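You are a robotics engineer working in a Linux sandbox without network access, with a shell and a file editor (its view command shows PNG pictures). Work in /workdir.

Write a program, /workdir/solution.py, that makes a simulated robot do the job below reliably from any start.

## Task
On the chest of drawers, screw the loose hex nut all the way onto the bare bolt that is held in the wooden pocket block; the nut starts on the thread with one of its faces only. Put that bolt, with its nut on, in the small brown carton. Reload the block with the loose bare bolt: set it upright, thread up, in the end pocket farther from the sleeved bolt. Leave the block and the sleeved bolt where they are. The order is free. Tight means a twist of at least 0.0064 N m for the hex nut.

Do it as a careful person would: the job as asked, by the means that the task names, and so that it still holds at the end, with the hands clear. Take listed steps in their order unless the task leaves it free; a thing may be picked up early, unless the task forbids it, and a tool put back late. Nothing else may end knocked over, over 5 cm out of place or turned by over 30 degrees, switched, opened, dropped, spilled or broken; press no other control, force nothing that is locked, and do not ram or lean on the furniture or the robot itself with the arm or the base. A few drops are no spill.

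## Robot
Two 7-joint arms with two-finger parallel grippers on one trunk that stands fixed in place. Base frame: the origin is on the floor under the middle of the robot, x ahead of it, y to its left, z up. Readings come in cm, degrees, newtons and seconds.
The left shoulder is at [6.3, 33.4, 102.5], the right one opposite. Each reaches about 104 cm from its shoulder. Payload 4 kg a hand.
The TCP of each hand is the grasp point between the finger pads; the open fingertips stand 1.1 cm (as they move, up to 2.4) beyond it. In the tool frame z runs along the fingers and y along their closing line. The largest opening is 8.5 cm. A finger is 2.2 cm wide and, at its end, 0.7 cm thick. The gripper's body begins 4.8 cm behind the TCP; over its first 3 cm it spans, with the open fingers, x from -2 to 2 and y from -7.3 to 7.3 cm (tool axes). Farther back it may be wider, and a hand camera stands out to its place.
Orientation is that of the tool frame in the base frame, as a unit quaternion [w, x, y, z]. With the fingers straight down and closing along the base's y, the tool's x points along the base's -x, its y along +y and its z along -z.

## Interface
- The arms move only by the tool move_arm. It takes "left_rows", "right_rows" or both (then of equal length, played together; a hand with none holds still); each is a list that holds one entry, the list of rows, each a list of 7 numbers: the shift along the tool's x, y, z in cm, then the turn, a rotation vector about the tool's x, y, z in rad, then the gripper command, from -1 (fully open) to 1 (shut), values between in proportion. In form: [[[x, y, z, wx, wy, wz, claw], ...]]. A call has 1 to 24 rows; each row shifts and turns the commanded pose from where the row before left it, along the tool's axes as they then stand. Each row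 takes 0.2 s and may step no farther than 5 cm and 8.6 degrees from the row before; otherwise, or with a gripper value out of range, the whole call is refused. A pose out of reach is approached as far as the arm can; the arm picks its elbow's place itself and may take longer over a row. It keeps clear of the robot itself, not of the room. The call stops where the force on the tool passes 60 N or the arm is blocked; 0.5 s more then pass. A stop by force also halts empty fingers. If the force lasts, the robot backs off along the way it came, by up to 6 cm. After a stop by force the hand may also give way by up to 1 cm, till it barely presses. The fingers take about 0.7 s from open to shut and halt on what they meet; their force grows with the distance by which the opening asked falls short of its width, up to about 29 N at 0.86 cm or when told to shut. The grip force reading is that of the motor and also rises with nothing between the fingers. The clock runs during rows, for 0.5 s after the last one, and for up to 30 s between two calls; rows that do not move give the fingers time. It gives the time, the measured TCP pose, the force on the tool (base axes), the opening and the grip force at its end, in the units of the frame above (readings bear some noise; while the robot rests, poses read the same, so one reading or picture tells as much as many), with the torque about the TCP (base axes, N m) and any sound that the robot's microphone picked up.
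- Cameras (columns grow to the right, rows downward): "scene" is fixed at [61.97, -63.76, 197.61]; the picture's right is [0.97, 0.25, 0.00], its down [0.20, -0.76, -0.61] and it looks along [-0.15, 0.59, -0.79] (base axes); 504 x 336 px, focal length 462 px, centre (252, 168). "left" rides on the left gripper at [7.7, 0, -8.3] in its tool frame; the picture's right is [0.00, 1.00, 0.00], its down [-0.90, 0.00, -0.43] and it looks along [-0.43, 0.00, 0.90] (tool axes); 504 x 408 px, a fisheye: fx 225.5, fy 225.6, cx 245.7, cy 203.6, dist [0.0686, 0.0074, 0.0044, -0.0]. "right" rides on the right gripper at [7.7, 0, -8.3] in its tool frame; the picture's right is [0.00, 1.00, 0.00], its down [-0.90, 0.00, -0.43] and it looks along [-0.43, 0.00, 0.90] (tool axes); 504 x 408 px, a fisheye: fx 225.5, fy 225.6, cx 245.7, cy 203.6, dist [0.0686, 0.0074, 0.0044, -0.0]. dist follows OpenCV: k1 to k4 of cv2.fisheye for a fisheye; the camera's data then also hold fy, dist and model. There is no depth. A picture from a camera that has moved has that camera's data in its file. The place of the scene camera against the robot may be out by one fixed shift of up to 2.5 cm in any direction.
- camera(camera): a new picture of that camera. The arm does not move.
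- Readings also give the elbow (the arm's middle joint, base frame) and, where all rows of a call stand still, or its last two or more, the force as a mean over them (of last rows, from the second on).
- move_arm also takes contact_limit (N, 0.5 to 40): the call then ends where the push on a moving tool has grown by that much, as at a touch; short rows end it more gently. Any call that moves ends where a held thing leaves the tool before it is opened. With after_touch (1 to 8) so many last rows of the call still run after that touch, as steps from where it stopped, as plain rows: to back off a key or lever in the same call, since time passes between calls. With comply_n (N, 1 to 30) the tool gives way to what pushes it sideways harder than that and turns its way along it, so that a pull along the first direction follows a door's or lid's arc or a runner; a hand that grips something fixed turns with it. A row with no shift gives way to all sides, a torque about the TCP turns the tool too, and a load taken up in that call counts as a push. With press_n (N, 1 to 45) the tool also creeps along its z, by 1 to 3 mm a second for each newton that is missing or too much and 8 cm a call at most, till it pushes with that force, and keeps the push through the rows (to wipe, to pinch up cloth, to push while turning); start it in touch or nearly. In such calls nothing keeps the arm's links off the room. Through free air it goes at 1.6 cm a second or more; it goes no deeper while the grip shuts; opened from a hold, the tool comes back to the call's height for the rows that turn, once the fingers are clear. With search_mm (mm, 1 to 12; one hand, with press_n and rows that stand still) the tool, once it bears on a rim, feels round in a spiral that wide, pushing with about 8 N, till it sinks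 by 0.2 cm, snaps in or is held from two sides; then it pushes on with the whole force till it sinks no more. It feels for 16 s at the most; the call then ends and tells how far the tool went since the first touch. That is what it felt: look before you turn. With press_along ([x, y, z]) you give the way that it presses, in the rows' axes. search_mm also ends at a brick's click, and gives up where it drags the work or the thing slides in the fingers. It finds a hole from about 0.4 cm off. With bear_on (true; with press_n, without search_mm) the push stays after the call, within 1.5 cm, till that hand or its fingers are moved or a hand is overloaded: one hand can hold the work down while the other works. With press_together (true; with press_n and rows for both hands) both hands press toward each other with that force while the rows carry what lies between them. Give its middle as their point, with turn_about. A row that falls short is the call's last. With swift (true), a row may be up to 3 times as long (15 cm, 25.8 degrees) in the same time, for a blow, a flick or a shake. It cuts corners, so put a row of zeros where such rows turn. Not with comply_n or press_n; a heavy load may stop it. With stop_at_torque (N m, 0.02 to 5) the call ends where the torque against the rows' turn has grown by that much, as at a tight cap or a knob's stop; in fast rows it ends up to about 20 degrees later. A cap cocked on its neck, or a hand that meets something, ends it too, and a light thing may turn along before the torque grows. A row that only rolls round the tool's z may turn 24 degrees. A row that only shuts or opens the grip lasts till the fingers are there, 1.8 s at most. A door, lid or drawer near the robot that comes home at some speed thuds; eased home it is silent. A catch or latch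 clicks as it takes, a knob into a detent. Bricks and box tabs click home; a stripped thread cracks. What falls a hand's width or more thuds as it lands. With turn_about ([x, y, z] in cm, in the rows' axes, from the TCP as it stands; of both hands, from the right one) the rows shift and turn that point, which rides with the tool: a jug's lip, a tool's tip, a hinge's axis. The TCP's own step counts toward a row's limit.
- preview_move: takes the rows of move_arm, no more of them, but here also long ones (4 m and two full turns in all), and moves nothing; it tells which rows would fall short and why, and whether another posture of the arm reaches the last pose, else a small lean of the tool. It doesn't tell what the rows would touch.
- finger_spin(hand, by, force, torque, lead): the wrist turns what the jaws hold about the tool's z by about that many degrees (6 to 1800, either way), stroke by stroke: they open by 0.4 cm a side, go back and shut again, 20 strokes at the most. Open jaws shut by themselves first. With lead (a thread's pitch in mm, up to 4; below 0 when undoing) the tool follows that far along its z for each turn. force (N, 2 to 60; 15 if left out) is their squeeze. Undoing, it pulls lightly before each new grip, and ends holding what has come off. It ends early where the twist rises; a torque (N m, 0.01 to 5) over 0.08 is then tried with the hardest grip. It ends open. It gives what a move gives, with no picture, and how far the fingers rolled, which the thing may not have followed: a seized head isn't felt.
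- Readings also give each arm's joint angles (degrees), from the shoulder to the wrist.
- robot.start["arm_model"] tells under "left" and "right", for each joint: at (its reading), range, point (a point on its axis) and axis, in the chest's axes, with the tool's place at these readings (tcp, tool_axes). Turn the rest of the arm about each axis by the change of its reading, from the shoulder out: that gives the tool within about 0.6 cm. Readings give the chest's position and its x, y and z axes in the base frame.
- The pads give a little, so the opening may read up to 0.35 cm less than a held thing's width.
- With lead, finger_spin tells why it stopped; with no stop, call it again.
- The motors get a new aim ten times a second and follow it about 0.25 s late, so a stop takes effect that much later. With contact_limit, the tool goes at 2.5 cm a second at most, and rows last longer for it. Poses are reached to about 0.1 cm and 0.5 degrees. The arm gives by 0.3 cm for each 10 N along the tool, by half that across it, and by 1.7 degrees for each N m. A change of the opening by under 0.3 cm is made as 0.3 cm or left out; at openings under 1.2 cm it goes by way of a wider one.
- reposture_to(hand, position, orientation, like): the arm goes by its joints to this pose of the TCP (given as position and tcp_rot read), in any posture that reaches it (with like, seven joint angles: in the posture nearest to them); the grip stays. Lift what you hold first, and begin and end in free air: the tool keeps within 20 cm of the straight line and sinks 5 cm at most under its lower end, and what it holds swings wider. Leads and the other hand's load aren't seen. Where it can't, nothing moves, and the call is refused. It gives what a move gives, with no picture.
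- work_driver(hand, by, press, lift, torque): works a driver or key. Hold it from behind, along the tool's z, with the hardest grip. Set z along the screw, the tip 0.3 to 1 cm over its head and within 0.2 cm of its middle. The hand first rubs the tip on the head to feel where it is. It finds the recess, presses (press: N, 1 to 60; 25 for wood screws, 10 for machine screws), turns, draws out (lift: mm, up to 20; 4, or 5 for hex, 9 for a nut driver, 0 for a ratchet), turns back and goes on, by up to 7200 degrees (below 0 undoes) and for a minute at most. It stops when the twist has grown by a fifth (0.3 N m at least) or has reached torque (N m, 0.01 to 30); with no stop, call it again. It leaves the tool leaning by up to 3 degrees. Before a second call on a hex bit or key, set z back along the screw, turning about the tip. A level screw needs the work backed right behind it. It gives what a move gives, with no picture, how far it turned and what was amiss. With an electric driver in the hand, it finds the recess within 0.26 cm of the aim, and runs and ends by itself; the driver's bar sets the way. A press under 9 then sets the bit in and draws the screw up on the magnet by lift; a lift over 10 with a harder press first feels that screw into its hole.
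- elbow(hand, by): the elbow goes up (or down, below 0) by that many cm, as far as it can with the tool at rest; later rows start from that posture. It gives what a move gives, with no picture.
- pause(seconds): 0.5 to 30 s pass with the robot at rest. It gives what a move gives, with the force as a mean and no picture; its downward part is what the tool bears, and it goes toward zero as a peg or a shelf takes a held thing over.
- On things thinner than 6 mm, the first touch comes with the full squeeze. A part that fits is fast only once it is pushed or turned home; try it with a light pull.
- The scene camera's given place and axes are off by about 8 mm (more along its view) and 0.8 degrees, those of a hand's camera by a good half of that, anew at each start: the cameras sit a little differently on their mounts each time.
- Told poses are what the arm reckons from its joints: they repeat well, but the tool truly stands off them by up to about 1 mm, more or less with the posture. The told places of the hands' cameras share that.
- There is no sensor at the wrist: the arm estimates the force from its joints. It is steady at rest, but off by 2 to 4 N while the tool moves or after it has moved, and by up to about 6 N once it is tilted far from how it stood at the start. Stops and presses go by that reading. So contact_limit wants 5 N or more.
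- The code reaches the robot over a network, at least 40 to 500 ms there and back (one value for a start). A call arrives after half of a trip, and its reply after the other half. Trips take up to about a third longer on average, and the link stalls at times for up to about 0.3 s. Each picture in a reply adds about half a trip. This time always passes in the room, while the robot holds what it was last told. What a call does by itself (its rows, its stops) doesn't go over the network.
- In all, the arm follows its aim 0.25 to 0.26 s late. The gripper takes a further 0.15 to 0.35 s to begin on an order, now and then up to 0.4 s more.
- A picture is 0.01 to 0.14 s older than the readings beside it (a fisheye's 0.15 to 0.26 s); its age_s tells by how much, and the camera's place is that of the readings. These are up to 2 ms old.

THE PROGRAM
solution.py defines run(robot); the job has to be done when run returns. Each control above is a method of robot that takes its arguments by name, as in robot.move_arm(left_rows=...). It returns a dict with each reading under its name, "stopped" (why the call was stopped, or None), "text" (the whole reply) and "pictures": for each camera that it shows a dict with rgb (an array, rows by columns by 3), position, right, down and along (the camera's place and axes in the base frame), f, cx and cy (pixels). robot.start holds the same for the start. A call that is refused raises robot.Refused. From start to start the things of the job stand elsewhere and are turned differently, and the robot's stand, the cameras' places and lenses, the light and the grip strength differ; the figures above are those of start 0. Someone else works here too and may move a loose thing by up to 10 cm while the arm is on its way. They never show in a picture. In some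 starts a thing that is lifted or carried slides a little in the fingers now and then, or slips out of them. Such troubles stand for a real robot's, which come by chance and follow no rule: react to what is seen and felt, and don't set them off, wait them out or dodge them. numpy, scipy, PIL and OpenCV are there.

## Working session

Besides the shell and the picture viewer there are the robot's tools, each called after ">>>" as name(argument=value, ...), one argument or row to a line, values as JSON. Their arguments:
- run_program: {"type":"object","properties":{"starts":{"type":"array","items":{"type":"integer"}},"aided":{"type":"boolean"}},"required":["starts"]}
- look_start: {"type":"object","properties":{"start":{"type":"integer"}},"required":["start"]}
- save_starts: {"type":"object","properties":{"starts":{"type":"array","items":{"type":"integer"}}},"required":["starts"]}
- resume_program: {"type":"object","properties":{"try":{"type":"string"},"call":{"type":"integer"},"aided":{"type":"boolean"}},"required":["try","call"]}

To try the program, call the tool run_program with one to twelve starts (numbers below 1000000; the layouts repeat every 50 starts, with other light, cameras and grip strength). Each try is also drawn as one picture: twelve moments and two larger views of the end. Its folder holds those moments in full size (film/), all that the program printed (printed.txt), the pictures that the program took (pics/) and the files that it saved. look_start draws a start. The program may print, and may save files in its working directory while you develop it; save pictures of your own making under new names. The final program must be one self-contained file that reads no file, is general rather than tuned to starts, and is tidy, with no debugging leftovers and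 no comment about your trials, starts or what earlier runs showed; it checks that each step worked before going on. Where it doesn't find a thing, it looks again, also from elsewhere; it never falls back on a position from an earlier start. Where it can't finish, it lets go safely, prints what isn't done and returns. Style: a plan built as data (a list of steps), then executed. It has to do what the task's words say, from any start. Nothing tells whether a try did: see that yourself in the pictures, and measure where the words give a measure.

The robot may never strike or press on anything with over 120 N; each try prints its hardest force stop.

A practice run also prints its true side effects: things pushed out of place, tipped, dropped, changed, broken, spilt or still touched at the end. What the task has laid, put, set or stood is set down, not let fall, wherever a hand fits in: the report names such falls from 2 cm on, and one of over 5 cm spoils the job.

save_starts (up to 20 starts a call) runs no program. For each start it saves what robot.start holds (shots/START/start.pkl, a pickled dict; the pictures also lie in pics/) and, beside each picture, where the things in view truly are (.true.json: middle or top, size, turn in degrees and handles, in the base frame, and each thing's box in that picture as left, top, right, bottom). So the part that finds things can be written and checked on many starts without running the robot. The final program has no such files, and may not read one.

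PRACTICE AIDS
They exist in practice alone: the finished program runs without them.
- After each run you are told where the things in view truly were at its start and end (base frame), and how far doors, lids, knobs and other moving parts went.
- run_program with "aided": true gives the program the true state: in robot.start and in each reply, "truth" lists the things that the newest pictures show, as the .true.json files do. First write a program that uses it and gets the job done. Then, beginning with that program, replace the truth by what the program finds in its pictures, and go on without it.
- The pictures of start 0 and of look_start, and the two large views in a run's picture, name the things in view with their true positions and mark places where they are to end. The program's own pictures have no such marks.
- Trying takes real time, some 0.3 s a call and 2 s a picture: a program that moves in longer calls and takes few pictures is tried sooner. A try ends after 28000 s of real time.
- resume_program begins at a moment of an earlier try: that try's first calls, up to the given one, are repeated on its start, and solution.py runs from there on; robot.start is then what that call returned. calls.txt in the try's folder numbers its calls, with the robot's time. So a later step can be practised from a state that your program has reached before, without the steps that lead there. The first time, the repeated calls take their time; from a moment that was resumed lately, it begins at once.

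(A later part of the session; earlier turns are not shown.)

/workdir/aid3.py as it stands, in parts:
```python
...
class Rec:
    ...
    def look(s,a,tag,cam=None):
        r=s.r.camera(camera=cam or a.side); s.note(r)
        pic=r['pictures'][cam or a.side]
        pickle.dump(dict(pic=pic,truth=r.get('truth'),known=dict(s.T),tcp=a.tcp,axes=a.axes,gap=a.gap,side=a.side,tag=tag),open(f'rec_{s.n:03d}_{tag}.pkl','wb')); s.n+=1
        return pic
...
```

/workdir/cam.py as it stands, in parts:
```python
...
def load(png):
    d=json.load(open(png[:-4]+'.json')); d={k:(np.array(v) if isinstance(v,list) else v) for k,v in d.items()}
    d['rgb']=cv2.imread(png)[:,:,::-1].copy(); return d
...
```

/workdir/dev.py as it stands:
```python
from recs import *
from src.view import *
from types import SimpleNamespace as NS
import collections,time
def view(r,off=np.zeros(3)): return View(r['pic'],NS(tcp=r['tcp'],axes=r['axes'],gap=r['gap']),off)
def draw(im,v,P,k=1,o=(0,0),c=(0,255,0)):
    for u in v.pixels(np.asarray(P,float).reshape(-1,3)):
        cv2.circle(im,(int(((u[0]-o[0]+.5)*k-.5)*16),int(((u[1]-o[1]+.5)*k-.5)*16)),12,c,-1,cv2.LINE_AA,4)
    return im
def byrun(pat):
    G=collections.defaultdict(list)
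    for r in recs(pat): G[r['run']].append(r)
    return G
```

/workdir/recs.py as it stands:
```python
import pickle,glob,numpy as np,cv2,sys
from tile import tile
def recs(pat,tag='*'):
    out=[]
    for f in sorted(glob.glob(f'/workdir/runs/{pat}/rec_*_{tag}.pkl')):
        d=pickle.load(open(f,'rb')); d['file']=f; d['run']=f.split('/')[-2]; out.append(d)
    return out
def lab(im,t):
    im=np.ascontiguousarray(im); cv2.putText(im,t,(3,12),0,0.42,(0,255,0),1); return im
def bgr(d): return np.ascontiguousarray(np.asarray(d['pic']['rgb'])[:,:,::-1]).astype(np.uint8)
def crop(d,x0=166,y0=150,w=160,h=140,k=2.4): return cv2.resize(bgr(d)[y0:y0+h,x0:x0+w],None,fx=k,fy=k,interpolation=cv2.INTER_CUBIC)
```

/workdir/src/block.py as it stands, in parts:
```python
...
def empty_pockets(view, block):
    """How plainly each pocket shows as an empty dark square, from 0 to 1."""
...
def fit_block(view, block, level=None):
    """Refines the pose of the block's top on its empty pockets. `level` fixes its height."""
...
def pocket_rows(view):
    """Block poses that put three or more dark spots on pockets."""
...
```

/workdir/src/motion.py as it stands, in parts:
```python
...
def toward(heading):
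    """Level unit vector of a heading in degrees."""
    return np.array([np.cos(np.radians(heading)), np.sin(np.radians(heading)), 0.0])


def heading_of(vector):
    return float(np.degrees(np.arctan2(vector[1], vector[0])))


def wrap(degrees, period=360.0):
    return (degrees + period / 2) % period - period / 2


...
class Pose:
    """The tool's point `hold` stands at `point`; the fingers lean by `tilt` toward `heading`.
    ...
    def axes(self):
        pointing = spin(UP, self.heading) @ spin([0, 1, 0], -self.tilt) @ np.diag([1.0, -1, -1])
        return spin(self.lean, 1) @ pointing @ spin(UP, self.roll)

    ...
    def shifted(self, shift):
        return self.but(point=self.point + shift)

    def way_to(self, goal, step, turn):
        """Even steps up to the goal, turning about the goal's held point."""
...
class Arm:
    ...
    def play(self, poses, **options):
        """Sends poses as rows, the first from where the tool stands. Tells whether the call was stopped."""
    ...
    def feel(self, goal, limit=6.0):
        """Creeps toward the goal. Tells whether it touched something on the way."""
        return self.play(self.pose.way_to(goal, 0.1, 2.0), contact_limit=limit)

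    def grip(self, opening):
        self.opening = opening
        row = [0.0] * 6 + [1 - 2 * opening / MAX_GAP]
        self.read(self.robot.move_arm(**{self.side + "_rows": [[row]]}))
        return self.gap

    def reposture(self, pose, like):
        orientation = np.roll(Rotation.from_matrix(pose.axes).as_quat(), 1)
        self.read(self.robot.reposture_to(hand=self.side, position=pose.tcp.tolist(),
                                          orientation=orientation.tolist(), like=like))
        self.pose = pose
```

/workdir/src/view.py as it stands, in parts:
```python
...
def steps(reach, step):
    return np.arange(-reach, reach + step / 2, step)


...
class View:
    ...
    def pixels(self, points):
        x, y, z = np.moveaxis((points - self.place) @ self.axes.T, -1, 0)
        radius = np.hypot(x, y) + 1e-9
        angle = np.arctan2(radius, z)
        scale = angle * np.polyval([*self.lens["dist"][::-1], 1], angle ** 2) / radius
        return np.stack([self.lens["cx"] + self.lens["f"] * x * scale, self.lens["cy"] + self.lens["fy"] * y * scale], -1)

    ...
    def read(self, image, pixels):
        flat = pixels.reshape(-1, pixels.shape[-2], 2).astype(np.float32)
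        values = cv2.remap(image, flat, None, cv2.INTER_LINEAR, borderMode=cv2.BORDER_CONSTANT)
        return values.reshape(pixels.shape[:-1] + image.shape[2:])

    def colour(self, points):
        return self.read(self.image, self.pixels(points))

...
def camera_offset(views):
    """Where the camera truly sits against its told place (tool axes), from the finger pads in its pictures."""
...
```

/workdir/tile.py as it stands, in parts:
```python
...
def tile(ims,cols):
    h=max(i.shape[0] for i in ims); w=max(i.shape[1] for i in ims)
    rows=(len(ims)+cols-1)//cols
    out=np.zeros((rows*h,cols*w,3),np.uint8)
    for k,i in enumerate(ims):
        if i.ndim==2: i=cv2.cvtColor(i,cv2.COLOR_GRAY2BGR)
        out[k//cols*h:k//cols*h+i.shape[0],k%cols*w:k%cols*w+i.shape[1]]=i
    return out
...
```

View /workdir/v/a.png

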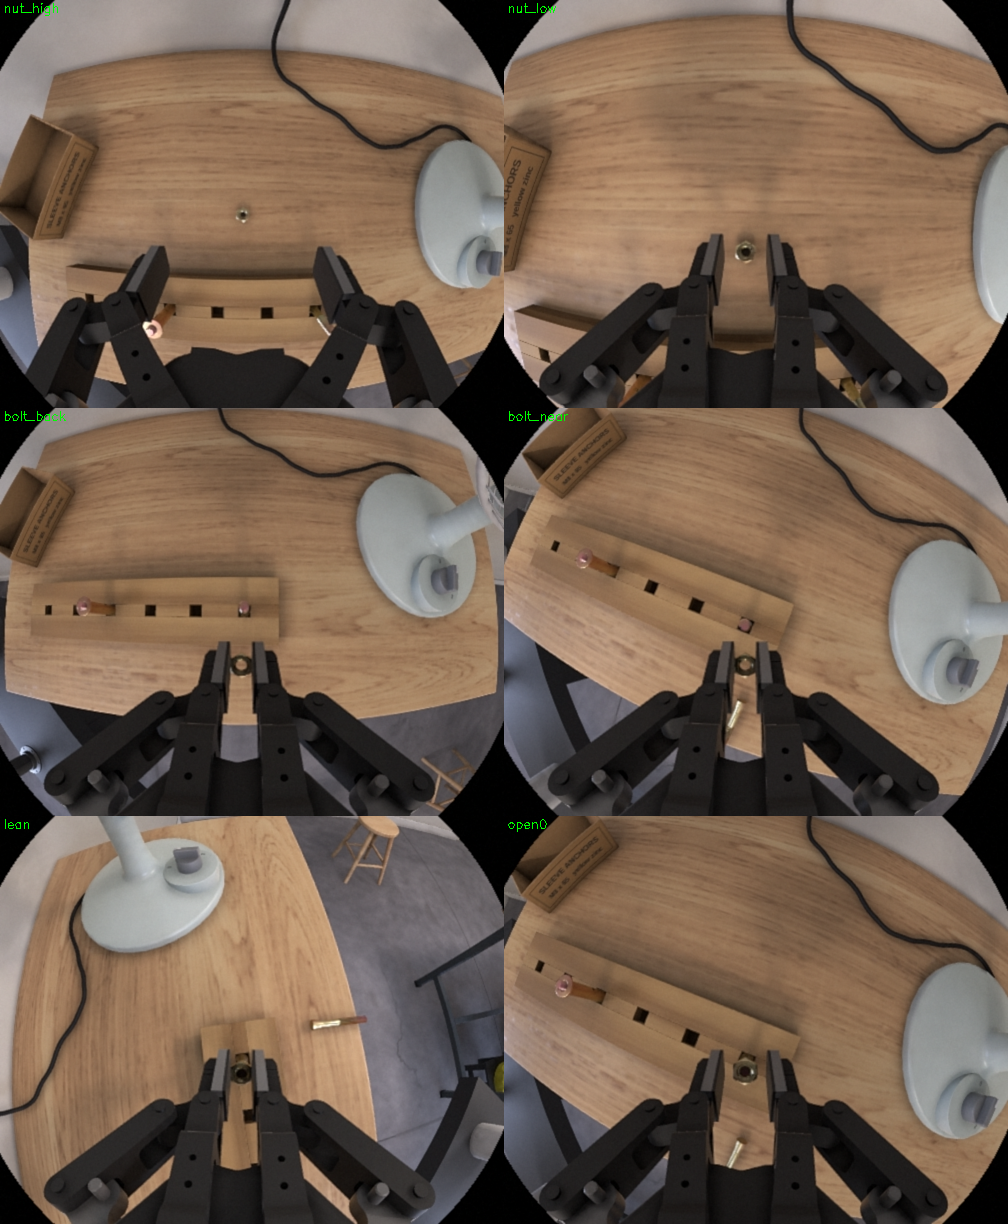

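```bash
cd /workdir; cat >> dev.py <<'E'
def trueblock(r):
    c=np.array(r['known']['pocket block']['centre'],float); k=np.round((c[:2]-[52.33,1.41])/3.5355); return np.r_[k*3.5355+[52.33,1.41],97.4,135]
_off={}
def offs(run,side,G):
    import os
    global _off
    if not _off and os.path.exists('/workdir/offs.pkl'): _off=pickle.load(open('/workdir/offs.pkl','rb'))
    if (run,side) not in _off:
        rs=[r for r in G[run] if r['side']==side and r['tag'] in ('survey','nut_low','shank_near')]
        _off[run,side]=camera_offset([view(r) for r in rs])[0]; pickle.dump(_off,open('/workdir/offs.pkl','wb'))
    return _off[run,side]
def views(pat,*tags,side=None):
    G=byrun(pat)
    for run,R in G.items():
        for r in R:
            if r['tag'] in tags and side in (None,r['side']): yield r,view(r,offs(run,r['side'],G))
def ortho(v,c,half,res=.05,h=0):
    a=steps(half[0],res); b=steps(half[1],res)
    P=np.array(c)+a[None,:,None]*toward(h-90)-b[:,None,None]*toward(h)
    return P
def rgbmap(v,P): return np.ascontiguousarray(v.read(np.asarray(v.lens['rgb']),v.pixels(P))[:,:,::-1])
def chan(I):
    f=lambda x:cv2.cvtColor(np.clip(x,0,255).astype(np.uint8),cv2.COLOR_GRAY2BGR)
    return [f(I[...,0]*128),f(128+I[...,1]*700),f(128+I[...,2]*300)]
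E
cat > t4.py <<'E'
from dev import *
from src.block import *
for r,v in views('01[345]*','survey'):
    t=time.time(); F=pocket_rows(v); B=trueblock(r)
    S=[empty_pockets(v,f) for f in F]
    if not F: print(r['run'],r['side'],'none'); continue
    i=np.argmin([np.linalg.norm(f[:3]-B[:3]) for f in F])
    f=fit_block(v,F[i])
    print(r['run'],r['side'],len(F),(F[i]-B)[:3].round(1),(f-B)[:3].round(2),round(wrap(f[3]-135,180),1),empty_pockets(v,f).round(1),round(max(s.sum() for s,g in zip(S,F) if np.linalg.norm(g[:3]-B[:3])>0)-S[i].sum(),2),round(time.time()-t,2))
E
python t4.py
```

```text
013_start4 left 8 [0.2 0.3 0.3] [ 0.28 -0.04 -0.13] 0.1 [0.3 0.6 0.6 0.2 0.7 0.7] 0.0 0.02
013_start4 right 5 [0.4 0.2 0.2] [0.36 0.28 0.16] -0.3 [0.3 0.6 0.6 0.1 0.6 0.7] 0.0 0.02
014_start1 left 12 [0.3 0.3 0.7] [0.27 0.19 0.56] -0.2 [0.3 0.5 0.5 0.2 0.7 0.7] 0.0 0.02
014_start1 right 5 [ 0.2  0.1 -0.1] [ 0.17  0.13 -0.15] 0.2 [0.3 0.7 0.6 0.1 0.6 0.6] 0.0 0.02
014_start15 left 1 [-0.   0.2  0.6] [ 0.16 -0.1   0.14] 0.1 [0.4 0.6 0.  0.3 0.7 0.7] 0.0 0.02
014_start15 right 11 [0.2 0.2 0. ] [ 0.15  0.14 -0.04] 0.5 [0.4 0.6 0.6 0.2 0.6 0.5] 0.0 0.02
014_start18 left 6 [0.5 0.3 0.4] [0.51 0.1  0.07] 0.4 [0.2 0.4 0.2 0.1 0.6 0.6] 0.15 0.02
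014_start18 right 5 [-0.   0.3 -0.1] [ 0.02  0.35 -0.19] 0.1 [0.3 0.6 0.6 0.2 0.6 0.6] 0.0 0.02
014_start21 left 1 [-0.1 -0.   0.1] [ 0.09 -0.21 -0.25] -0.4 [0.3 0.6 0.  0.2 0.7 0.7] 0.0 0.02
014_start21 right 7 [0.1 0.3 0.3] [0.13 0.36 0.24] 0.1 [0.3 0.7 0.6 0.2 0.7 0.6] 0.0 0.02
014_start24 left 6 [0.1 0.2 0.1] [ 0.22 -0.13 -0.25] 0.2 [0.3 0.6 0.5 0.2 0.7 0.8] 0.0 0.02
014_start24 right 5 [ 0.1 -0.1 -0.3] [ 0.11 -0.11 -0.19] 0.3 [0.3 0.6 0.6 0.1 0.6 0.6] 0.0 0.02
014_start27 left 7 [0.  0.1 0. ] [ 0.07 -0.11 -0.31] -0.2 [0.4 0.7 0.7 0.1 0.8 0.7] 0.0 0.02
014_start27 right 5 [ 0.2  0.  -0.2] [ 0.23  0.06 -0.16] 0.2 [0.3 0.6 0.6 0.2 0.6 0.6] 0.0 0.02
014_start3 left 9 [-0.3  0.6  0.8] [ 0.16 -0.07  0.16] 0.0 [0.2 0.4 0.1 0.1 0.6 0.5] 0.0 0.02
014_start3 right 11 [-0.1  0.3 -0. ] [-0.04  0.31 -0.13] 0.7 [0.2 0.6 0.6 0.2 0.7 0.5] 0.0 0.02
014_start30 left 8 [ 0.3  0.4 -0.1] [ 0.43  0.01 -0.47] 0.1 [0.3 0.5 0.4 0.2 0.6 0.7] 0.0 0.02
014_start30 right 7 [0.2 0.1 0. ] [ 0.27  0.1  -0.04] 0.1 [0.4 0.6 0.6 0.2 0.5 0.5] 0.0 0.02
014_start42 left 2 [ 0.3 -0.1  0.8] [ 0.27 -0.08  0.77] 0.3 [0.3 0.5 0.  0.3 0.7 0.7] 0.0 0.02
014_start42 right 5 [ 0.2  0.2 -0.2] [ 0.12  0.2  -0.11] -0.0 [0.3 0.6 0.6 0.2 0.7 0.6] 0.0 0.02
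014_start45 left 9 [ 0.2 -0.2  0.2] [ 0.35 -0.36  0.06] 0.3 [0.4 0.5 0.  0.2 0.6 0.7] 0.0 0.02
014_start45 right 14 [0.3 0.6 0.6] [0.15 0.42 0.68] 0.1 [0.3 0.5 0.6 0.3 0.6 0.7] 0.93 0.02
015_start53 left 13 [-0.3  0.2  1.3] [ 0.01 -0.24  0.82] -0.1 [0.3 0.6 0.1 0.2 0.8 0.6] 0.0 0.02
015_start53 right 5 [0.3 0.2 0.3] [0.36 0.23 0.24] -0.6 [0.3 0.6 0.6 0.2 0.6 0.6] 0.0 0.02
015_start57 left 4 [-0.1  0.6  1.3] [0.19 0.18 0.7 ] 0.1 [0.3 0.6 0.  0.2 0.8 0.7] 0.0 0.02
015_start57 right 11 [0.2 0.4 0.3] [0.11 0.31 0.32] -0.5 [0.3 0.7 0.7 0.2 0.7 0.7] 0.0 0.02
015_start61 left 6 [-0.1  0.7  1.2] [0.33 0.16 0.63] 0.1 [0.2 0.4 0.2 0.1 0.6 0.6] 0.0 0.02
015_start61 right 5 [0.2 0.1 0.1] [ 0.23  0.12 -0.01] -0.3 [0.2 0.6 0.5 0.2 0.6 0.6] 0.0 0.02
015_start66 left 6 [-0.3  0.1  0.3] [ 0.5  -0.9  -1.01] -0.2 [0.  0.1 0.1 0.  0.5 0.6] 0.0 0.02
015_start66 right 11 [-0.1  0.4  0.3] [-0.03  0.71 -0.37] 0.6 [0.3 0.5 0.5 0.2 0.7 0.6] 1.0 0.02
015_start69 left 6 [-0.   0.3  0.7] [0.11 0.01 0.37] -0.1 [0.3 0.5 0.4 0.2 0.7 0.7] 0.0 0.02
015_start69 right 5 [ 0.1  0.1 -0.1] [ 0.13  0.13 -0.1 ] 0.3 [0.3 0.6 0.5 0.1 0.6 0.6] 0.0 0.02
015_start72 left 10 [-0.1 -0.1  0.1] [-0.08 -0.3  -0.19] -0.3 [0.3 0.5 0.4 0.2 0.7 0.6] 0.0 0.02
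015_start72 right 5 [0.3 0.2 0.1] [0.35 0.23 0.06] -0.2 [0.3 0.6 0.6 0.2 0.6 0.5] 0.0 0.02
015_start78 left 6 [0.2 0.3 0.5] [0.28 0.01 0.  ] 0.2 [0.3 0.6 0.4 0.2 0.7 0.8] 0.0 0.02
015_start78 right 5 [-0.   0.2  0.1] [-0.03  0.22  0.02] 0.0 [0.2 0.6 0.6 0.2 0.6 0.6] 0.0 0.02
015_start83 left 5 [0.3 0.3 0.1] [ 0.42  0.05 -0.27] 0.7 [0.3 0.5 0.4 0.2 0.6 0.7] 0.0 0.02
015_start83 right 5 [0.1 0.1 0. ] [ 0.1   0.15 -0.09] 0.7 [0.4 0.6 0.5 0.1 0.6 0.5] 0.0 0.02
015_start84 left 5 [ 0.3  0.2 -0.3] [ 0.32  0.15 -0.31] 0.1 [0.3 0.6 0.  0.2 0.7 0.7] 0.0 0.02
015_start84 right 12 [ 0.3  0.1 -0.1] [ 0.28  0.13 -0.23] 0.0 [0.3 0.6 0.6 0.3 0.6 0.6] 0.0 0.02
015_start88 left 4 [0.2 0.5 0.3] [ 0.47  0.03 -0.26] 0.0 [0.2 0.4 0.  0.1 0.5 0.7] 0.0 0.02
015_start88 right 5 [0.4 0.  0.2] [ 0.46  0.19 -0.01] -0.0 [0.2 0.6 0.6 0.2 0.7 0.6] 0.0 0.02
015_start95 left 11 [0.1 0.2 1.1] [0.09 0.05 0.98] 0.1 [0.1 0.4 0.1 0.1 0.5 0.6] 0.07 0.02
015_start95 right 10 [0.2 0.2 0. ] [ 0.24  0.26 -0.04] -0.2 [0.2 0.5 0.6 0.2 0.7 0.6] 0.0 0.02
015_start99 left 1 [0.1 0.4 0.2] [ 0.4  -0.05 -0.39] 0.3 [0.2 0.5 0.  0.1 0.6 0.6] 0.0 0.01
015_start99 right 10 [0.2 0.2 0.1] [0.17 0.24 0.06] 0.1 [0.2 0.6 0.6 0.2 0.7 0.6] 0.0 0.02
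```

```bash
cd /workdir; cat > t3.py <<'E'
from dev import *
from src.block import *
ims=[]
for i,(r,v) in enumerate(views('01[345]*','survey',side='right')):
    if i%3: continue
    B=trueblock(r); F=pocket_rows(v); f=fit_block(v,min(F,key=lambda f:np.linalg.norm(f[:3]-B[:3])))
    P=ortho(v,f[:3]+3*toward(45),(22,12),.17,45)
    ims+= [lab(rgbmap(v,P),r['run'])]+chan(v.colour(P))
cv2.imwrite('v/a.png',tile(ims,4))
E
python t3.py
```

```text
(no output)
```

View /workdir/v/a.png

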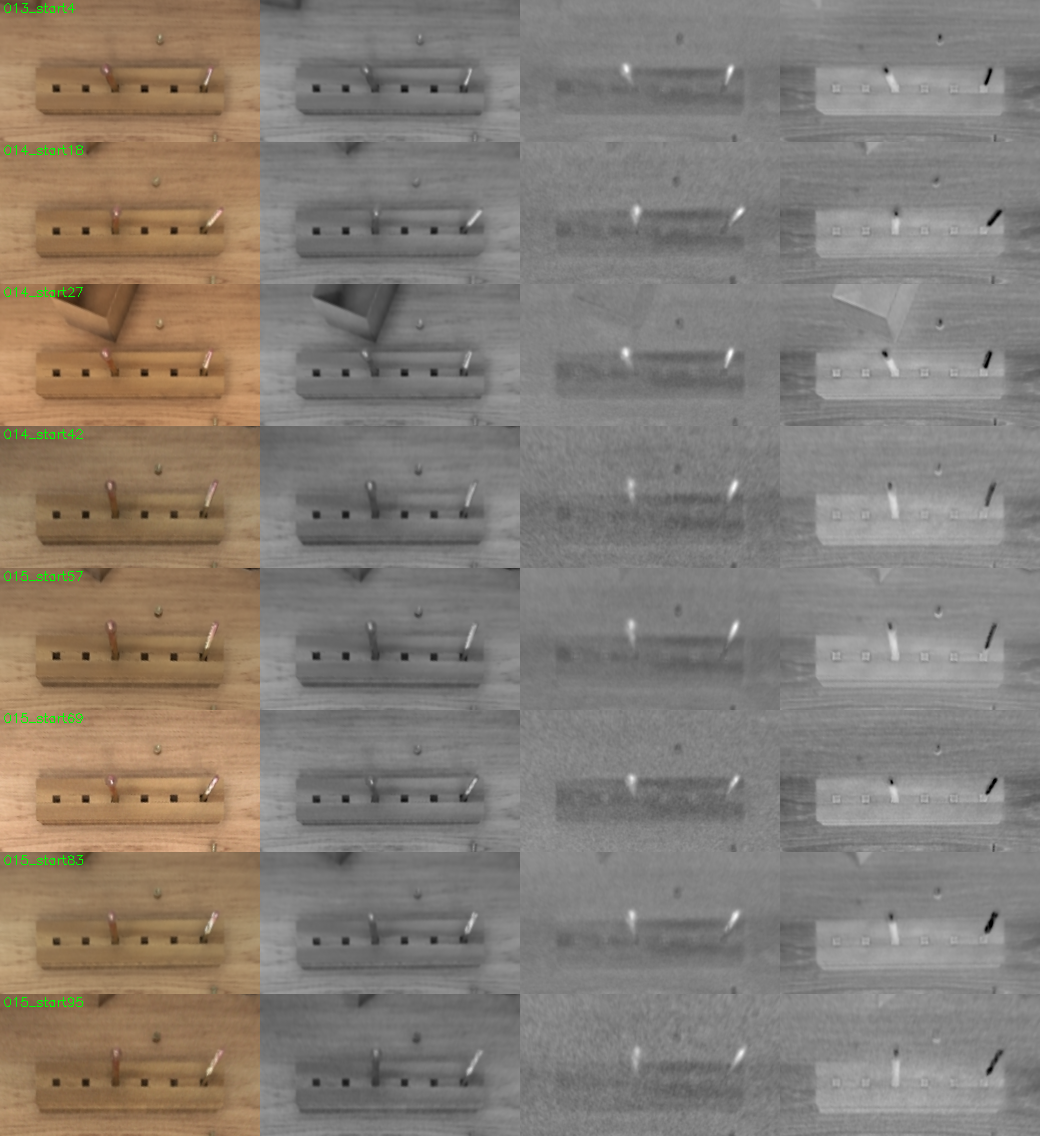

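```bash
cd /workdir; cat > t3.py <<'E'
from dev import *
from src.block import *
D=collections.defaultdict(list)
for r,v in views('01[345]*','survey','nut_high','nut_low',side='right'):
    B=trueblock(r); n=B[:3]-5*toward(135)+10*toward(45); n[2]=95.6
    P=ortho(v,n,(1.8,1.8),.045,45)
    D[r['run']]+= [rgbmap(v,P)]+chan(v.colour(P))
ims=sum(list(D.values())[::2],[])
cv2.imwrite('v/a.png',tile(ims,12))
E
python t3.py
```

```text
(no output)
```

View /workdir/v/a.png

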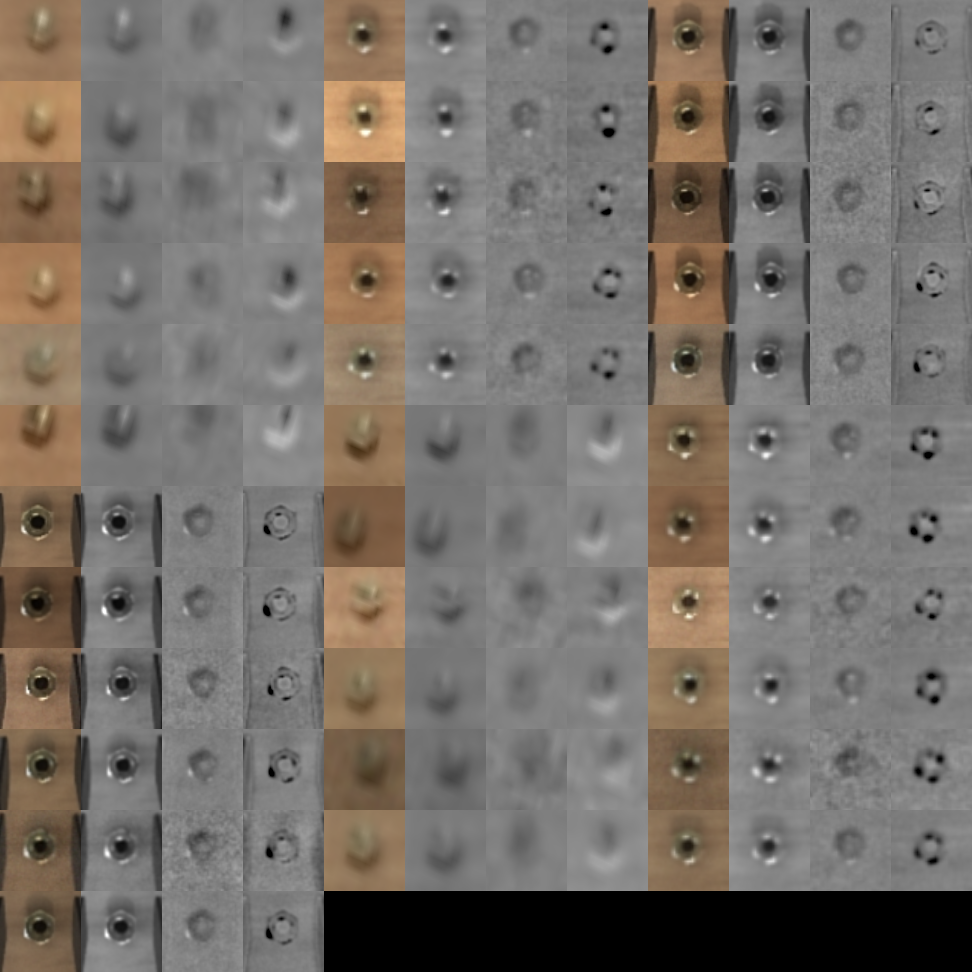

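```bash
cd /workdir; for r in 014_start1 014_start3 014_start27 014_start30; do echo $r; grep -E "^\(|^first|^on bolt|NOT|^lean|offsets" runs/$r/log.txt | cut -c1-170 | sed 's/np.float64//g'; done; grep -E "^\(|^first|^on bolt" runs/013_start4/printed.txt | cut -c1-150| sed 's/np.float64//g'; cat runs/013_start4/calls.txt | sed -n 25,50p
```

```text
014_start1
offsets 0.3 0.0
on bolt True dz=-0.00 t=49.4 real=55 err=[0. 0. 0.] F=[1.4 0.4 0.8] gap=1.36 J=[ -9  29 -22  77 -17  62  66] [] ['stopped in row 12 (right hand): the force on the tool ch
first t=53.7 real=65 err=[ 0.04 -0.15 -0.02] F=[-0.1  1.1  8.9] gap=1.36 J=[ 48  35  26  66  15  75 -81] [('hex nut', [61.2, -14.4, 103.0], -51.0, 0), ('B', [61.0, -14.2,
lean t=57.4 real=73 err=[0.05 0.01 0.04] F=[ 0.3 -0.2  0.2] gap=1.36 J=[ 56  36  30  69  22  74 -88] [('hex nut', [60.6, -13.4, 103.5], -50.0, 11), ('B', [60.9, -13.9, 10
(0, 1.36, (8.2), (-0.0), [61.2, -14.4, 102.9], 177, 0) 
014_start3
014_start27
offsets 0.3 0.1
on bolt True dz=-0.04 t=47.6 real=55 err=[0. 0. 0.] F=[-0.3  0.5 -0.4] gap=1.36 J=[ -3  25 -18  82 -22  60  70] [] ['stopped in row 12 (right hand): the force on the tool
first t=51.8 real=66 err=[ 0.03 -0.19  0.05] F=[0.  0.5 9.9] gap=1.36 J=[ 54  32  26  71  17  74 -83] [('hex nut', [57.5, -10.7, 103.0], -46.0, 1), ('B', [57.3, -11.0, 99
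lean t=55.5 real=74 err=[ 0.07 -0.03 -0.  ] F=[ 0.9 -0.1  0. ] gap=1.36 J=[ 62  34  29  74  24  73 -90] [('hex nut', [56.8, -9.8, 103.4], -46.0, 9), ('B', [57.6, -11.0, 9
NOT ENGAGED 0.3
(0, 0.76, (7.6), (-0.12), [54.9, -10.2, 98.1], 290, 0) 
014_start30
offsets 0.3 0.0
on bolt True dz=0.01 t=48.4 real=57 err=[0. 0. 0.] F=[1.3 0.8 0.4] gap=1.36 J=[ -6  30 -11  72 -22  64  68] [] ['stopped in row 12 (right hand): the force on the tool cha
first t=52.6 real=67 err=[ 0.01 -0.1  -0.01] F=[-0.3  0.8  9.6] gap=1.36 J=[ 47  40  38  60   5  77 -74] [('hex nut', [64.7, -17.8, 103.0], -55.0, 0), ('B', [64.4, -18.0,
lean t=55.9 real=74 err=[-0.03 -0.08 -0.  ] F=[0.8 0.7 0.4] gap=1.36 J=[ 55  42  42  64  12  74 -80] [('hex nut', [64.0, -16.9, 103.5], -55.0, 9), ('B', [64.7, -18.0, 99.
NOT ENGAGED 0.3
(0, 1.36, (7.3), (-0.08), [64.6, -17.7, 103.0], 171, 0) 
on bolt True dz=-0.05 t=48.8 real=71 err=[0. 0. 0.] F=[ 0.9 -0.4  0.2] gap=1.36 J=[ -4  26 -19  81 -21  61  69] [] ["stopped in row 11 (right hand): t
first t=53.8 real=85 err=[-0.06  0.01 -0.09] F=[ 0.6 -0.9  8.2] gap=1.36 J=[ 54  32  26  72  17  73 -84] [('hex nut', [57.5, -10.7, 102.9], -46.0, 2),
(0, 1.36, (7.0), (-0.01), [57.8, -11.0, 102.8], 65, 1) 
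(1, 1.36, (7.6), (-0.08), [57.8, -11.0, 102.8], 65, 1) 
(2, 1.36, (7.8), (0.01), [57.8, -11.0, 102.8], 65, 1) 
(3, 1.36, (8.8), (-0.14), [57.8, -11.0, 102.8], 65, 1) 
(4, 1.36, (7.8), (-0.1), [57.8, -11.0, 102.7], 305, 1) 
(5, 1.36, (8.6), (-0.08), [57.8, -11.0, 102.7], 305, 1) 
(6, 1.36, (8.0), (-0.16), [57.8, -11.0, 102.7], 305, 1) 
(7, 1.36, (8.9), (-0.11), [57.7, -11.0, 102.5], 306, 1) 
(8, 1.36, (6.7), (-0.04), [57.8, -11.0, 102.5], 187, 1) 
(9, 1.36, (8.4), (-0.07), [57.8, -11.0, 102.5], 83, 1) 
(10, 1.36, (8.9), (-0.07), [57.7, -11.0, 102.5], 82, 0) 
(11, 1.36, (20.2), (-0.14), [57.8, -10.9, 102.5], 83, 2) 
(12, 1.4, (18.5), (-0.1), [58.0, -11.1, 102.5], 82, 4) 
25 48.8 s move_arm
26 49.1 s camera
27 53.8 s move_arm
28 54.2 s camera
29 55.6 s move_arm
30 56.9 s move_arm
31 58.4 s move_arm
32 58.9 s camera
33 60.9 s move_arm
34 62.6 s move_arm
35 64.2 s move_arm
36 65.7 s move_arm
37 70.6 s move_arm
38 72.3 s move_arm
39 74.0 s move_arm
40 75.7 s move_arm
41 76.1 s camera
42 78.0 s move_arm
43 82.6 s move_arm
44 83.0 s camera
45 85.1 s move_arm
46 90.0 s move_arm
47 91.7 s move_arm
48 93.4 s move_arm
49 97.9 s move_arm
50 99.8 s move_arm
```

```bash
cd /workdir; sed -n 50,125p runs/013_start4/calls.txt | tr '\n' ';'; cat > solution.py <<'E'
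import sys,pickle
sys.path.insert(0,'/workdir')
from src.motion import *
def run(robot):
    sys.stdout=open('log.txt','w',buffering=1)
    if 'arm_model' not in robot.start: robot.start['arm_model']=pickle.load(open('/workdir/shots/4/start.pkl','rb'))['arm_model']
    a=Arm(robot,'right'); hold=np.array([0,0,1.4]); print(a.gap,a.at(hold),heading_of(a.axes[:,2]))
    h0=heading_of(np.array([57.6,-11,0])-[6.3,-33.4,0])
    a.pose=Pose(a.at(hold),heading_of(a.axes[:,2]),30,0,hold)
    P=Pose(np.array([57.6,-10.95,a.at(hold)[2]]),h0+50,30,0,hold); down=(P.axes.T@-UP).tolist()
    def rd():
        r=robot.pause(seconds=1.5); a.read(r); f=np.array(r['right_force']); m=np.array(r['right_moment'])
        return f,m,m+np.cross((a.tcp-P.point)/100,f)
    for k,(n,opt) in enumerate([(8,{}),(8,{}),(14,dict(stop_at_torque=.02)),(8,{}),(8,{}),(8,{}),(8,{}),(14,{}),(14,{}),(14,dict(stop_at_torque=.02)),(20,{}),(8,{})]):
        a.grip(2.6); a.go(P.but(heading=a.pose.heading),P,within=.06); a.grip(0)
        try: a.play([P]*2+P.way_to(P.but(heading=P.heading-120),3,7.5),press_n=n,press_along=down,**opt)
        except robot.Refused as e: print('refused',e); a.pose=P; continue
        st=a.reply['stopped']; hd=heading_of(a.axes[:,2]); a.pose=a.pose.but(heading=hd); m0=a.reply['right_moment']
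        f1,m1,n1=rd(); a.grip(2.6); f2,m2,n2=rd()
        T={t['name']:t for t in robot.camera(camera='right')['truth'] if t['name']=='hex nut' or (t['name']=='cone bolt' and t['tilt']<45)}
        print(k,n,opt,st,round(hd-P.heading),'end',m0,'held',f1,m1,'open',f2,m2,'dMz',round((n1-n2)[2],4),'rel',(T['hex nut']['yaw']-T['cone bolt']['yaw'])%360,T['cone bolt']['tilt'])
        P=P.shifted(-.04*UP*(k<5))
E
```

```text
50 99.8 s move_arm;51 104.7 s move_arm;52 106.4 s move_arm;53 108.1 s move_arm;54 109.7 s move_arm;55 111.3 s move_arm;56 115.8 s move_arm;57 117.9 s move_arm;58 122.8 s move_arm;59 124.4 s move_arm;60 126.1 s move_arm;61 127.8 s move_arm;62 129.5 s move_arm;63 134.1 s move_arm;64 136.2 s move_arm;65 141.0 s move_arm;66 142.7 s move_arm;67 143.1 s camera;68 144.8 s move_arm;69 149.2 s move_arm;70 149.6 s camera;71 151.7 s move_arm;72 156.5 s move_arm;73 158.2 s move_arm;74 159.9 s move_arm;75 161.5 s move_arm;76 166.0 s move_arm;77 167.9 s move_arm;78 172.8 s move_arm;79 174.5 s move_arm;80 176.2 s move_arm;81 180.8 s move_arm;82 182.7 s move_arm;83 187.6 s move_arm;84 189.2 s move_arm;85 189.7 s camera;86 191.3 s move_arm;87 195.8 s move_arm;88 196.1 s camera;89 198.3 s move_arm;90 203.2 s move_arm;91 204.9 s move_arm;92 206.5 s move_arm;93 208.2 s move_arm;94 209.9 s move_arm;95 214.4 s move_arm;96 214.8 s camera;97 216.9 s move_arm;98 221.8 s move_arm;99 223.6 s move_arm;100 225.2 s move_arm;101 225.7 s camera;102 227.5 s move_arm;103 232.0 s move_arm;104 232.5 s camera;105 234.5 s move_arm;106 239.5 s move_arm;107 241.2 s move_arm;108 242.9 s move_arm;109 244.6 s move_arm;110 244.9 s camera;111 246.8 s move_arm;112 251.3 s move_arm;113 251.6 s camera;114 254.0 s move_arm;115 258.9 s move_arm;116 260.6 s move_arm;117 261.0 s camera;118 262.8 s move_arm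;119 267.4 s move_arm;120 267.7 s camera;121 269.8 s move_arm;122 274.7 s move_arm;123 276.4 s move_arm;124 278.0 s move_arm;125 279.8 s move_arm;
```

>>> resume_program(
  try="013_start4",
  call=69,
  aided=true,
)

```text
start 4: the program ran to its end; ended at 415 s after 118 calls; force stops 0; side effects: none; picture: runs/016_start4/film.png
truly, at the start (base frame, cm): cone bolt middle [57.6, -11.0, 99.4], turned 135.0 degrees; small carton middle [50.3, 28.4, 97.5], turned 36.0 degrees; cone bolt middle [51.9, -20.1, 95.5], turned -45.0 degrees; first pocket of the block top [57.6, -11.0, 96.2], turned 135.0 degrees; flat washer middle [47.0, -0.4, 102.1], turned -165.0 degrees; expansion sleeve middle [47.0, -0.4, 99.5], turned -165.0 degrees; pocket block middle [48.8, -2.1, 96.2], turned 135.0 degrees; hex nut middle [59.4, 1.4, 95.3], turned 45.0 degrees; desk fan plug middle [76.9, 13.3, 109.0], turned -45.0 degrees
truly, at the end (base frame, cm): cone bolt middle [57.8, -10.8, 99.4], turned 112.0 degrees; small carton middle [50.3, 28.4, 97.5], turned 36.0 degrees; cone bolt middle [51.9, -20.1, 95.5], turned -45.0 degrees; first pocket of the block top [57.7, -10.8, 96.2], turned 135.0 degrees; hex nut middle [57.8, -10.8, 102.5], turned -165.0 degrees; pocket block middle [48.8, -2.0, 96.2], turned 135.0 degrees; flat washer middle [47.1, -0.3, 102.0], turned -165.0 degrees; expansion sleeve middle [47.1, -0.3, 99.5], turned -165.0 degrees; top chest drawer middle [60.7, -10.1, 81.0], slid to 0.0 (shut 0.0, open 34.3); desk fan speed dial middle [76.7, -25.0, 99.7], turned to 0.0 degrees (shut 0.0, open 120.0); desk fan cord middle [79.6, 0.6, 96.7]; desk fan middle [82.4, -20.9, 114.9], turned -55.0 degrees; desk fan plug middle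 [76.9, 13.3, 109.0], turned -45.0 degrees; desk fan vanes middle [79.0, -23.3, 121.5], turned to 0.0 degrees (shut 0.0, open 180.0)
truly, parts that move: desk fan vanes turns from 0 (shut) to 180 (open) degrees: 0 at the start, 0 to 0 on the way, 0 at the end; desk fan speed dial turns from 0 (shut) to 120 (open) degrees: 0 at the start, 0 to 0 on the way, 0 at the end; top chest drawer slides from 0 (shut) to 343 (open) mm: 0 at the start, 0 to 0 on the way, 0 at the end; second chest drawer slides from 0 (shut) to 343 (open) mm: 0 at the start, 0 to 0 on the way, 0 at the end
```

```bash
cd /workdir; cat runs/016_start4/log.txt | cut -c1-330
```

```text
1.36 [ 57.6959263  -10.94359908 102.68151124] -45.439817766021875
0 8 {} None -119 end [-0.37, -0.15, 0.14] held [-0.9  0.5  9. ] [-0.36 -0.16  0.16] open [-0.8  0.5 -2.2] [-0.25 -0.08  0.15] dMz 0.0105 rel 186.0 0
1 8 {} None -119 end [-0.26, -0.05, 0.0] held [-1.3 -0.2  8.5] [-0.27 -0.09  0.  ] open [-0.5  0.  -2.2] [-0.1  -0.08  0.02] dMz -0.0149 rel 67.0 0
2 14 {'stop_at_torque': 0.02} None -118 end [-0.26, -0.21, 0.07] held [-0.4 -1.6 14.1] [-0.27 -0.22  0.06] open [-0.2  0.3 -2.4] [-0.25 -0.03  0.07] dMz -0.0028 rel 306.0 0
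3 8 {} None -119 end [-0.24, 0.1, -0.09] held [1.  0.4 8.2] [-0.22  0.13 -0.1 ] open [ 1.3  0.3 -2.7] [-0.13  0.21 -0.11] dMz 0.0116 rel 188.0 0
4 8 {} None -119 end [-0.23, -0.05, 0.09] held [-0.6  0.5  9. ] [-0.19 -0.03  0.09] open [-0.3  0.3 -0.5] [-0.14  0.06  0.07] dMz 0.0209 rel 83.0 0
5 8 {} None -120 end [-0.47, -0.05, 0.02] held [-1.5  0.1  8.7] [-0.41 -0.21  0.05] open [-0.5  0.2 -0.9] [-0.29  0.01  0.07] dMz -0.0137 rel 83.0 0
6 8 {} None -119 end [-0.38, 0.22, -0.09] held [ 0.5  1.5 10.3] [-0.37  0.2  -0.1 ] open [ 1.   1.7 -0.8] [-0.28  0.2  -0.12] dMz 0.0239 rel 83.0 0
7 14 {} None -119 end [-0.32, -0.28, 0.11] held [-0.6  0.6 15.5] [-0.32 -0.28  0.07] open [-1.1  0.5 -2. ] [-0.21 -0.15  0.08] dMz -0.0136 rel 83.0 0
8 14 {} None -119 end [-0.55, -0.18, -0.11] held [ 0.4  0.2 14.1] [-0.56 -0.17 -0.14] open [ 0.5  2.  -1.6] [-0.52 -0.01 -0.17] dMz 0.0363 rel 83.0 0
9 14 {'stop_at_torque': 0.02} stopped in row 9 (right hand): the torque grew by the amount asked; the commanded pose is now the measured one -37 end [0.07, 0.24, 0.01] held [ 1.1 -0.3 -0.5] [0.05 0.24 0.  ] open [ 1.3 -0.3 -1.3] [0.06 0.24 0.  ] dMz -0.0005 rel 84.0 0
10 20 {} None -119 end [-0.45, -0.25, 0.01] held [-0.4  0.8 17.2] [-0.45 -0.27 -0.06] open [ 0.   1.  -1.8] [-0.32 -0.06 -0.1 ] dMz 0.0429 rel 83.0 0
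11 8 {} None -119 end [-0.14, -0.06, 0.04] held [0.4 0.7 8.8] [-0.18 -0.03  0.01] open [ 0.5  0.7 -2.3] [-0.11  0.06  0.02] dMz -0.0093 rel 83.0 0
```

```bash
cd /workdir; cat > solution.py <<'E'
import sys,pickle
sys.path.insert(0,'/workdir')
from src.motion import *
from aid3 import Rec
def run(robot):
    sys.stdout=open('log.txt','w',buffering=1)
    rec=Rec(robot); a,l=Arm(robot,'right'),Arm(robot,'left')
    LP=Pose(np.array([36,28,118.]),-25,40); RS=Pose(np.array([40,-20,118.]),25,40)
    l.reposture(LP,[20,0,0,90,0,60,0]); a.reposture(RS,[20,0,0,90,0,60,0]); rec.look(a,'survey')
    blk=rec.c('pocket block'); 
    a.go(Pose(blk+[0,0,14]+4*toward(45),45,30)); rec.look(a,'overview')
    nut=rec.c('hex nut'); low=np.array([-1.1,0,2.38]); h=45
    P=Pose(np.r_[nut[:2],95.0]-0.3*toward(h),h,30,0,low)
    a.go(P.shifted(8*UP)); a.grip(2.6)
    for d in (-20,-10,0,15,30):
        a.go(Pose(np.r_[nut[:2],97.5]-2.3*toward(h+d),h+d,30,0,low),within=.1); rec.look(a,'nut_hover')
    a.go(P.shifted(2*UP)); a.go(P.shifted(.5*UP)); a.feel(P.shifted(-.5*UP)); z=a.at(low)[2]
    P=P.but(point=np.r_[P.point[:2],z+.05]); a.go(P.shifted(.3*UP)); a.go(P,within=.06); a.grip(0)
    hold=a.axes.T@(rec.c('hex nut')-a.tcp); hold[1]=0
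    P=Pose(a.at(hold),h,30,0,hold); zt=P.point[2]; a.go(P.shifted(10*UP))
    B=rec.c('B'); top=np.r_[B[:2],zt+7.7]; h0=heading_of(B-[6.3,-33.4,0])
    P=Pose(top,h0+50,30,0,hold)
    a.go(P.shifted(3*UP-2.5*toward(P.heading)),P.shifted(.0*UP-2.5*toward(P.heading)),within=.1); rec.look(a,'bolt_level')
    a.go(P.shifted(1*UP-2.5*toward(P.heading)),P.shifted(.6*UP),within=.04); a.feel(P.shifted(-.6*UP))
    P=P.but(point=np.r_[P.point[:2],a.at(hold)[2]]); a.pose=P; down=(P.axes.T@-UP).tolist()
    a.play([P]*2+P.way_to(P.but(heading=P.heading-120),3,7.5),press_n=8,press_along=down)
    P=Pose(np.r_[B[:2],P.point[2]],P.heading,30,0,np.array([0,0,1.4]))
    for k in range(17):
        n=(10,14,18)[k%3] if k>3 else 10
        a.grip(2.6); a.go(P.but(heading=a.pose.heading),P,within=.06)
        if k in (0,5,9,12): rec.look(a,f'open{k}')
        a.grip(0); g=a.gap
        a.play([P]*3+P.way_to(P.but(heading=P.heading-120),3,7.5),press_n=n,press_along=down,stop_at_torque=.02)
        st=a.reply['stopped']; hd=heading_of(a.axes[:,2]); a.pose=a.pose.but(heading=hd)
        T={t['name']:t for t in robot.camera(camera='right')['truth'] if t['name']=='hex nut' or (t['name']=='cone bolt' and t['tilt']<45)}
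        print(k,n,g,'STOP' if st else '    ',round(hd-P.heading),a.force[2],'rel',(T['hex nut']['yaw']-T['cone bolt']['yaw'])%360,T['hex nut']['centre'],T['cone bolt']['tilt'])
        if st: P=P.but(heading=h0+50+wrap(hd-h0-50,60))
        P=P.shifted(-.04*UP*(k<10))
    a.grip(2.6); rec.look(a,'screwed')
E
```

```text
(no output)
```

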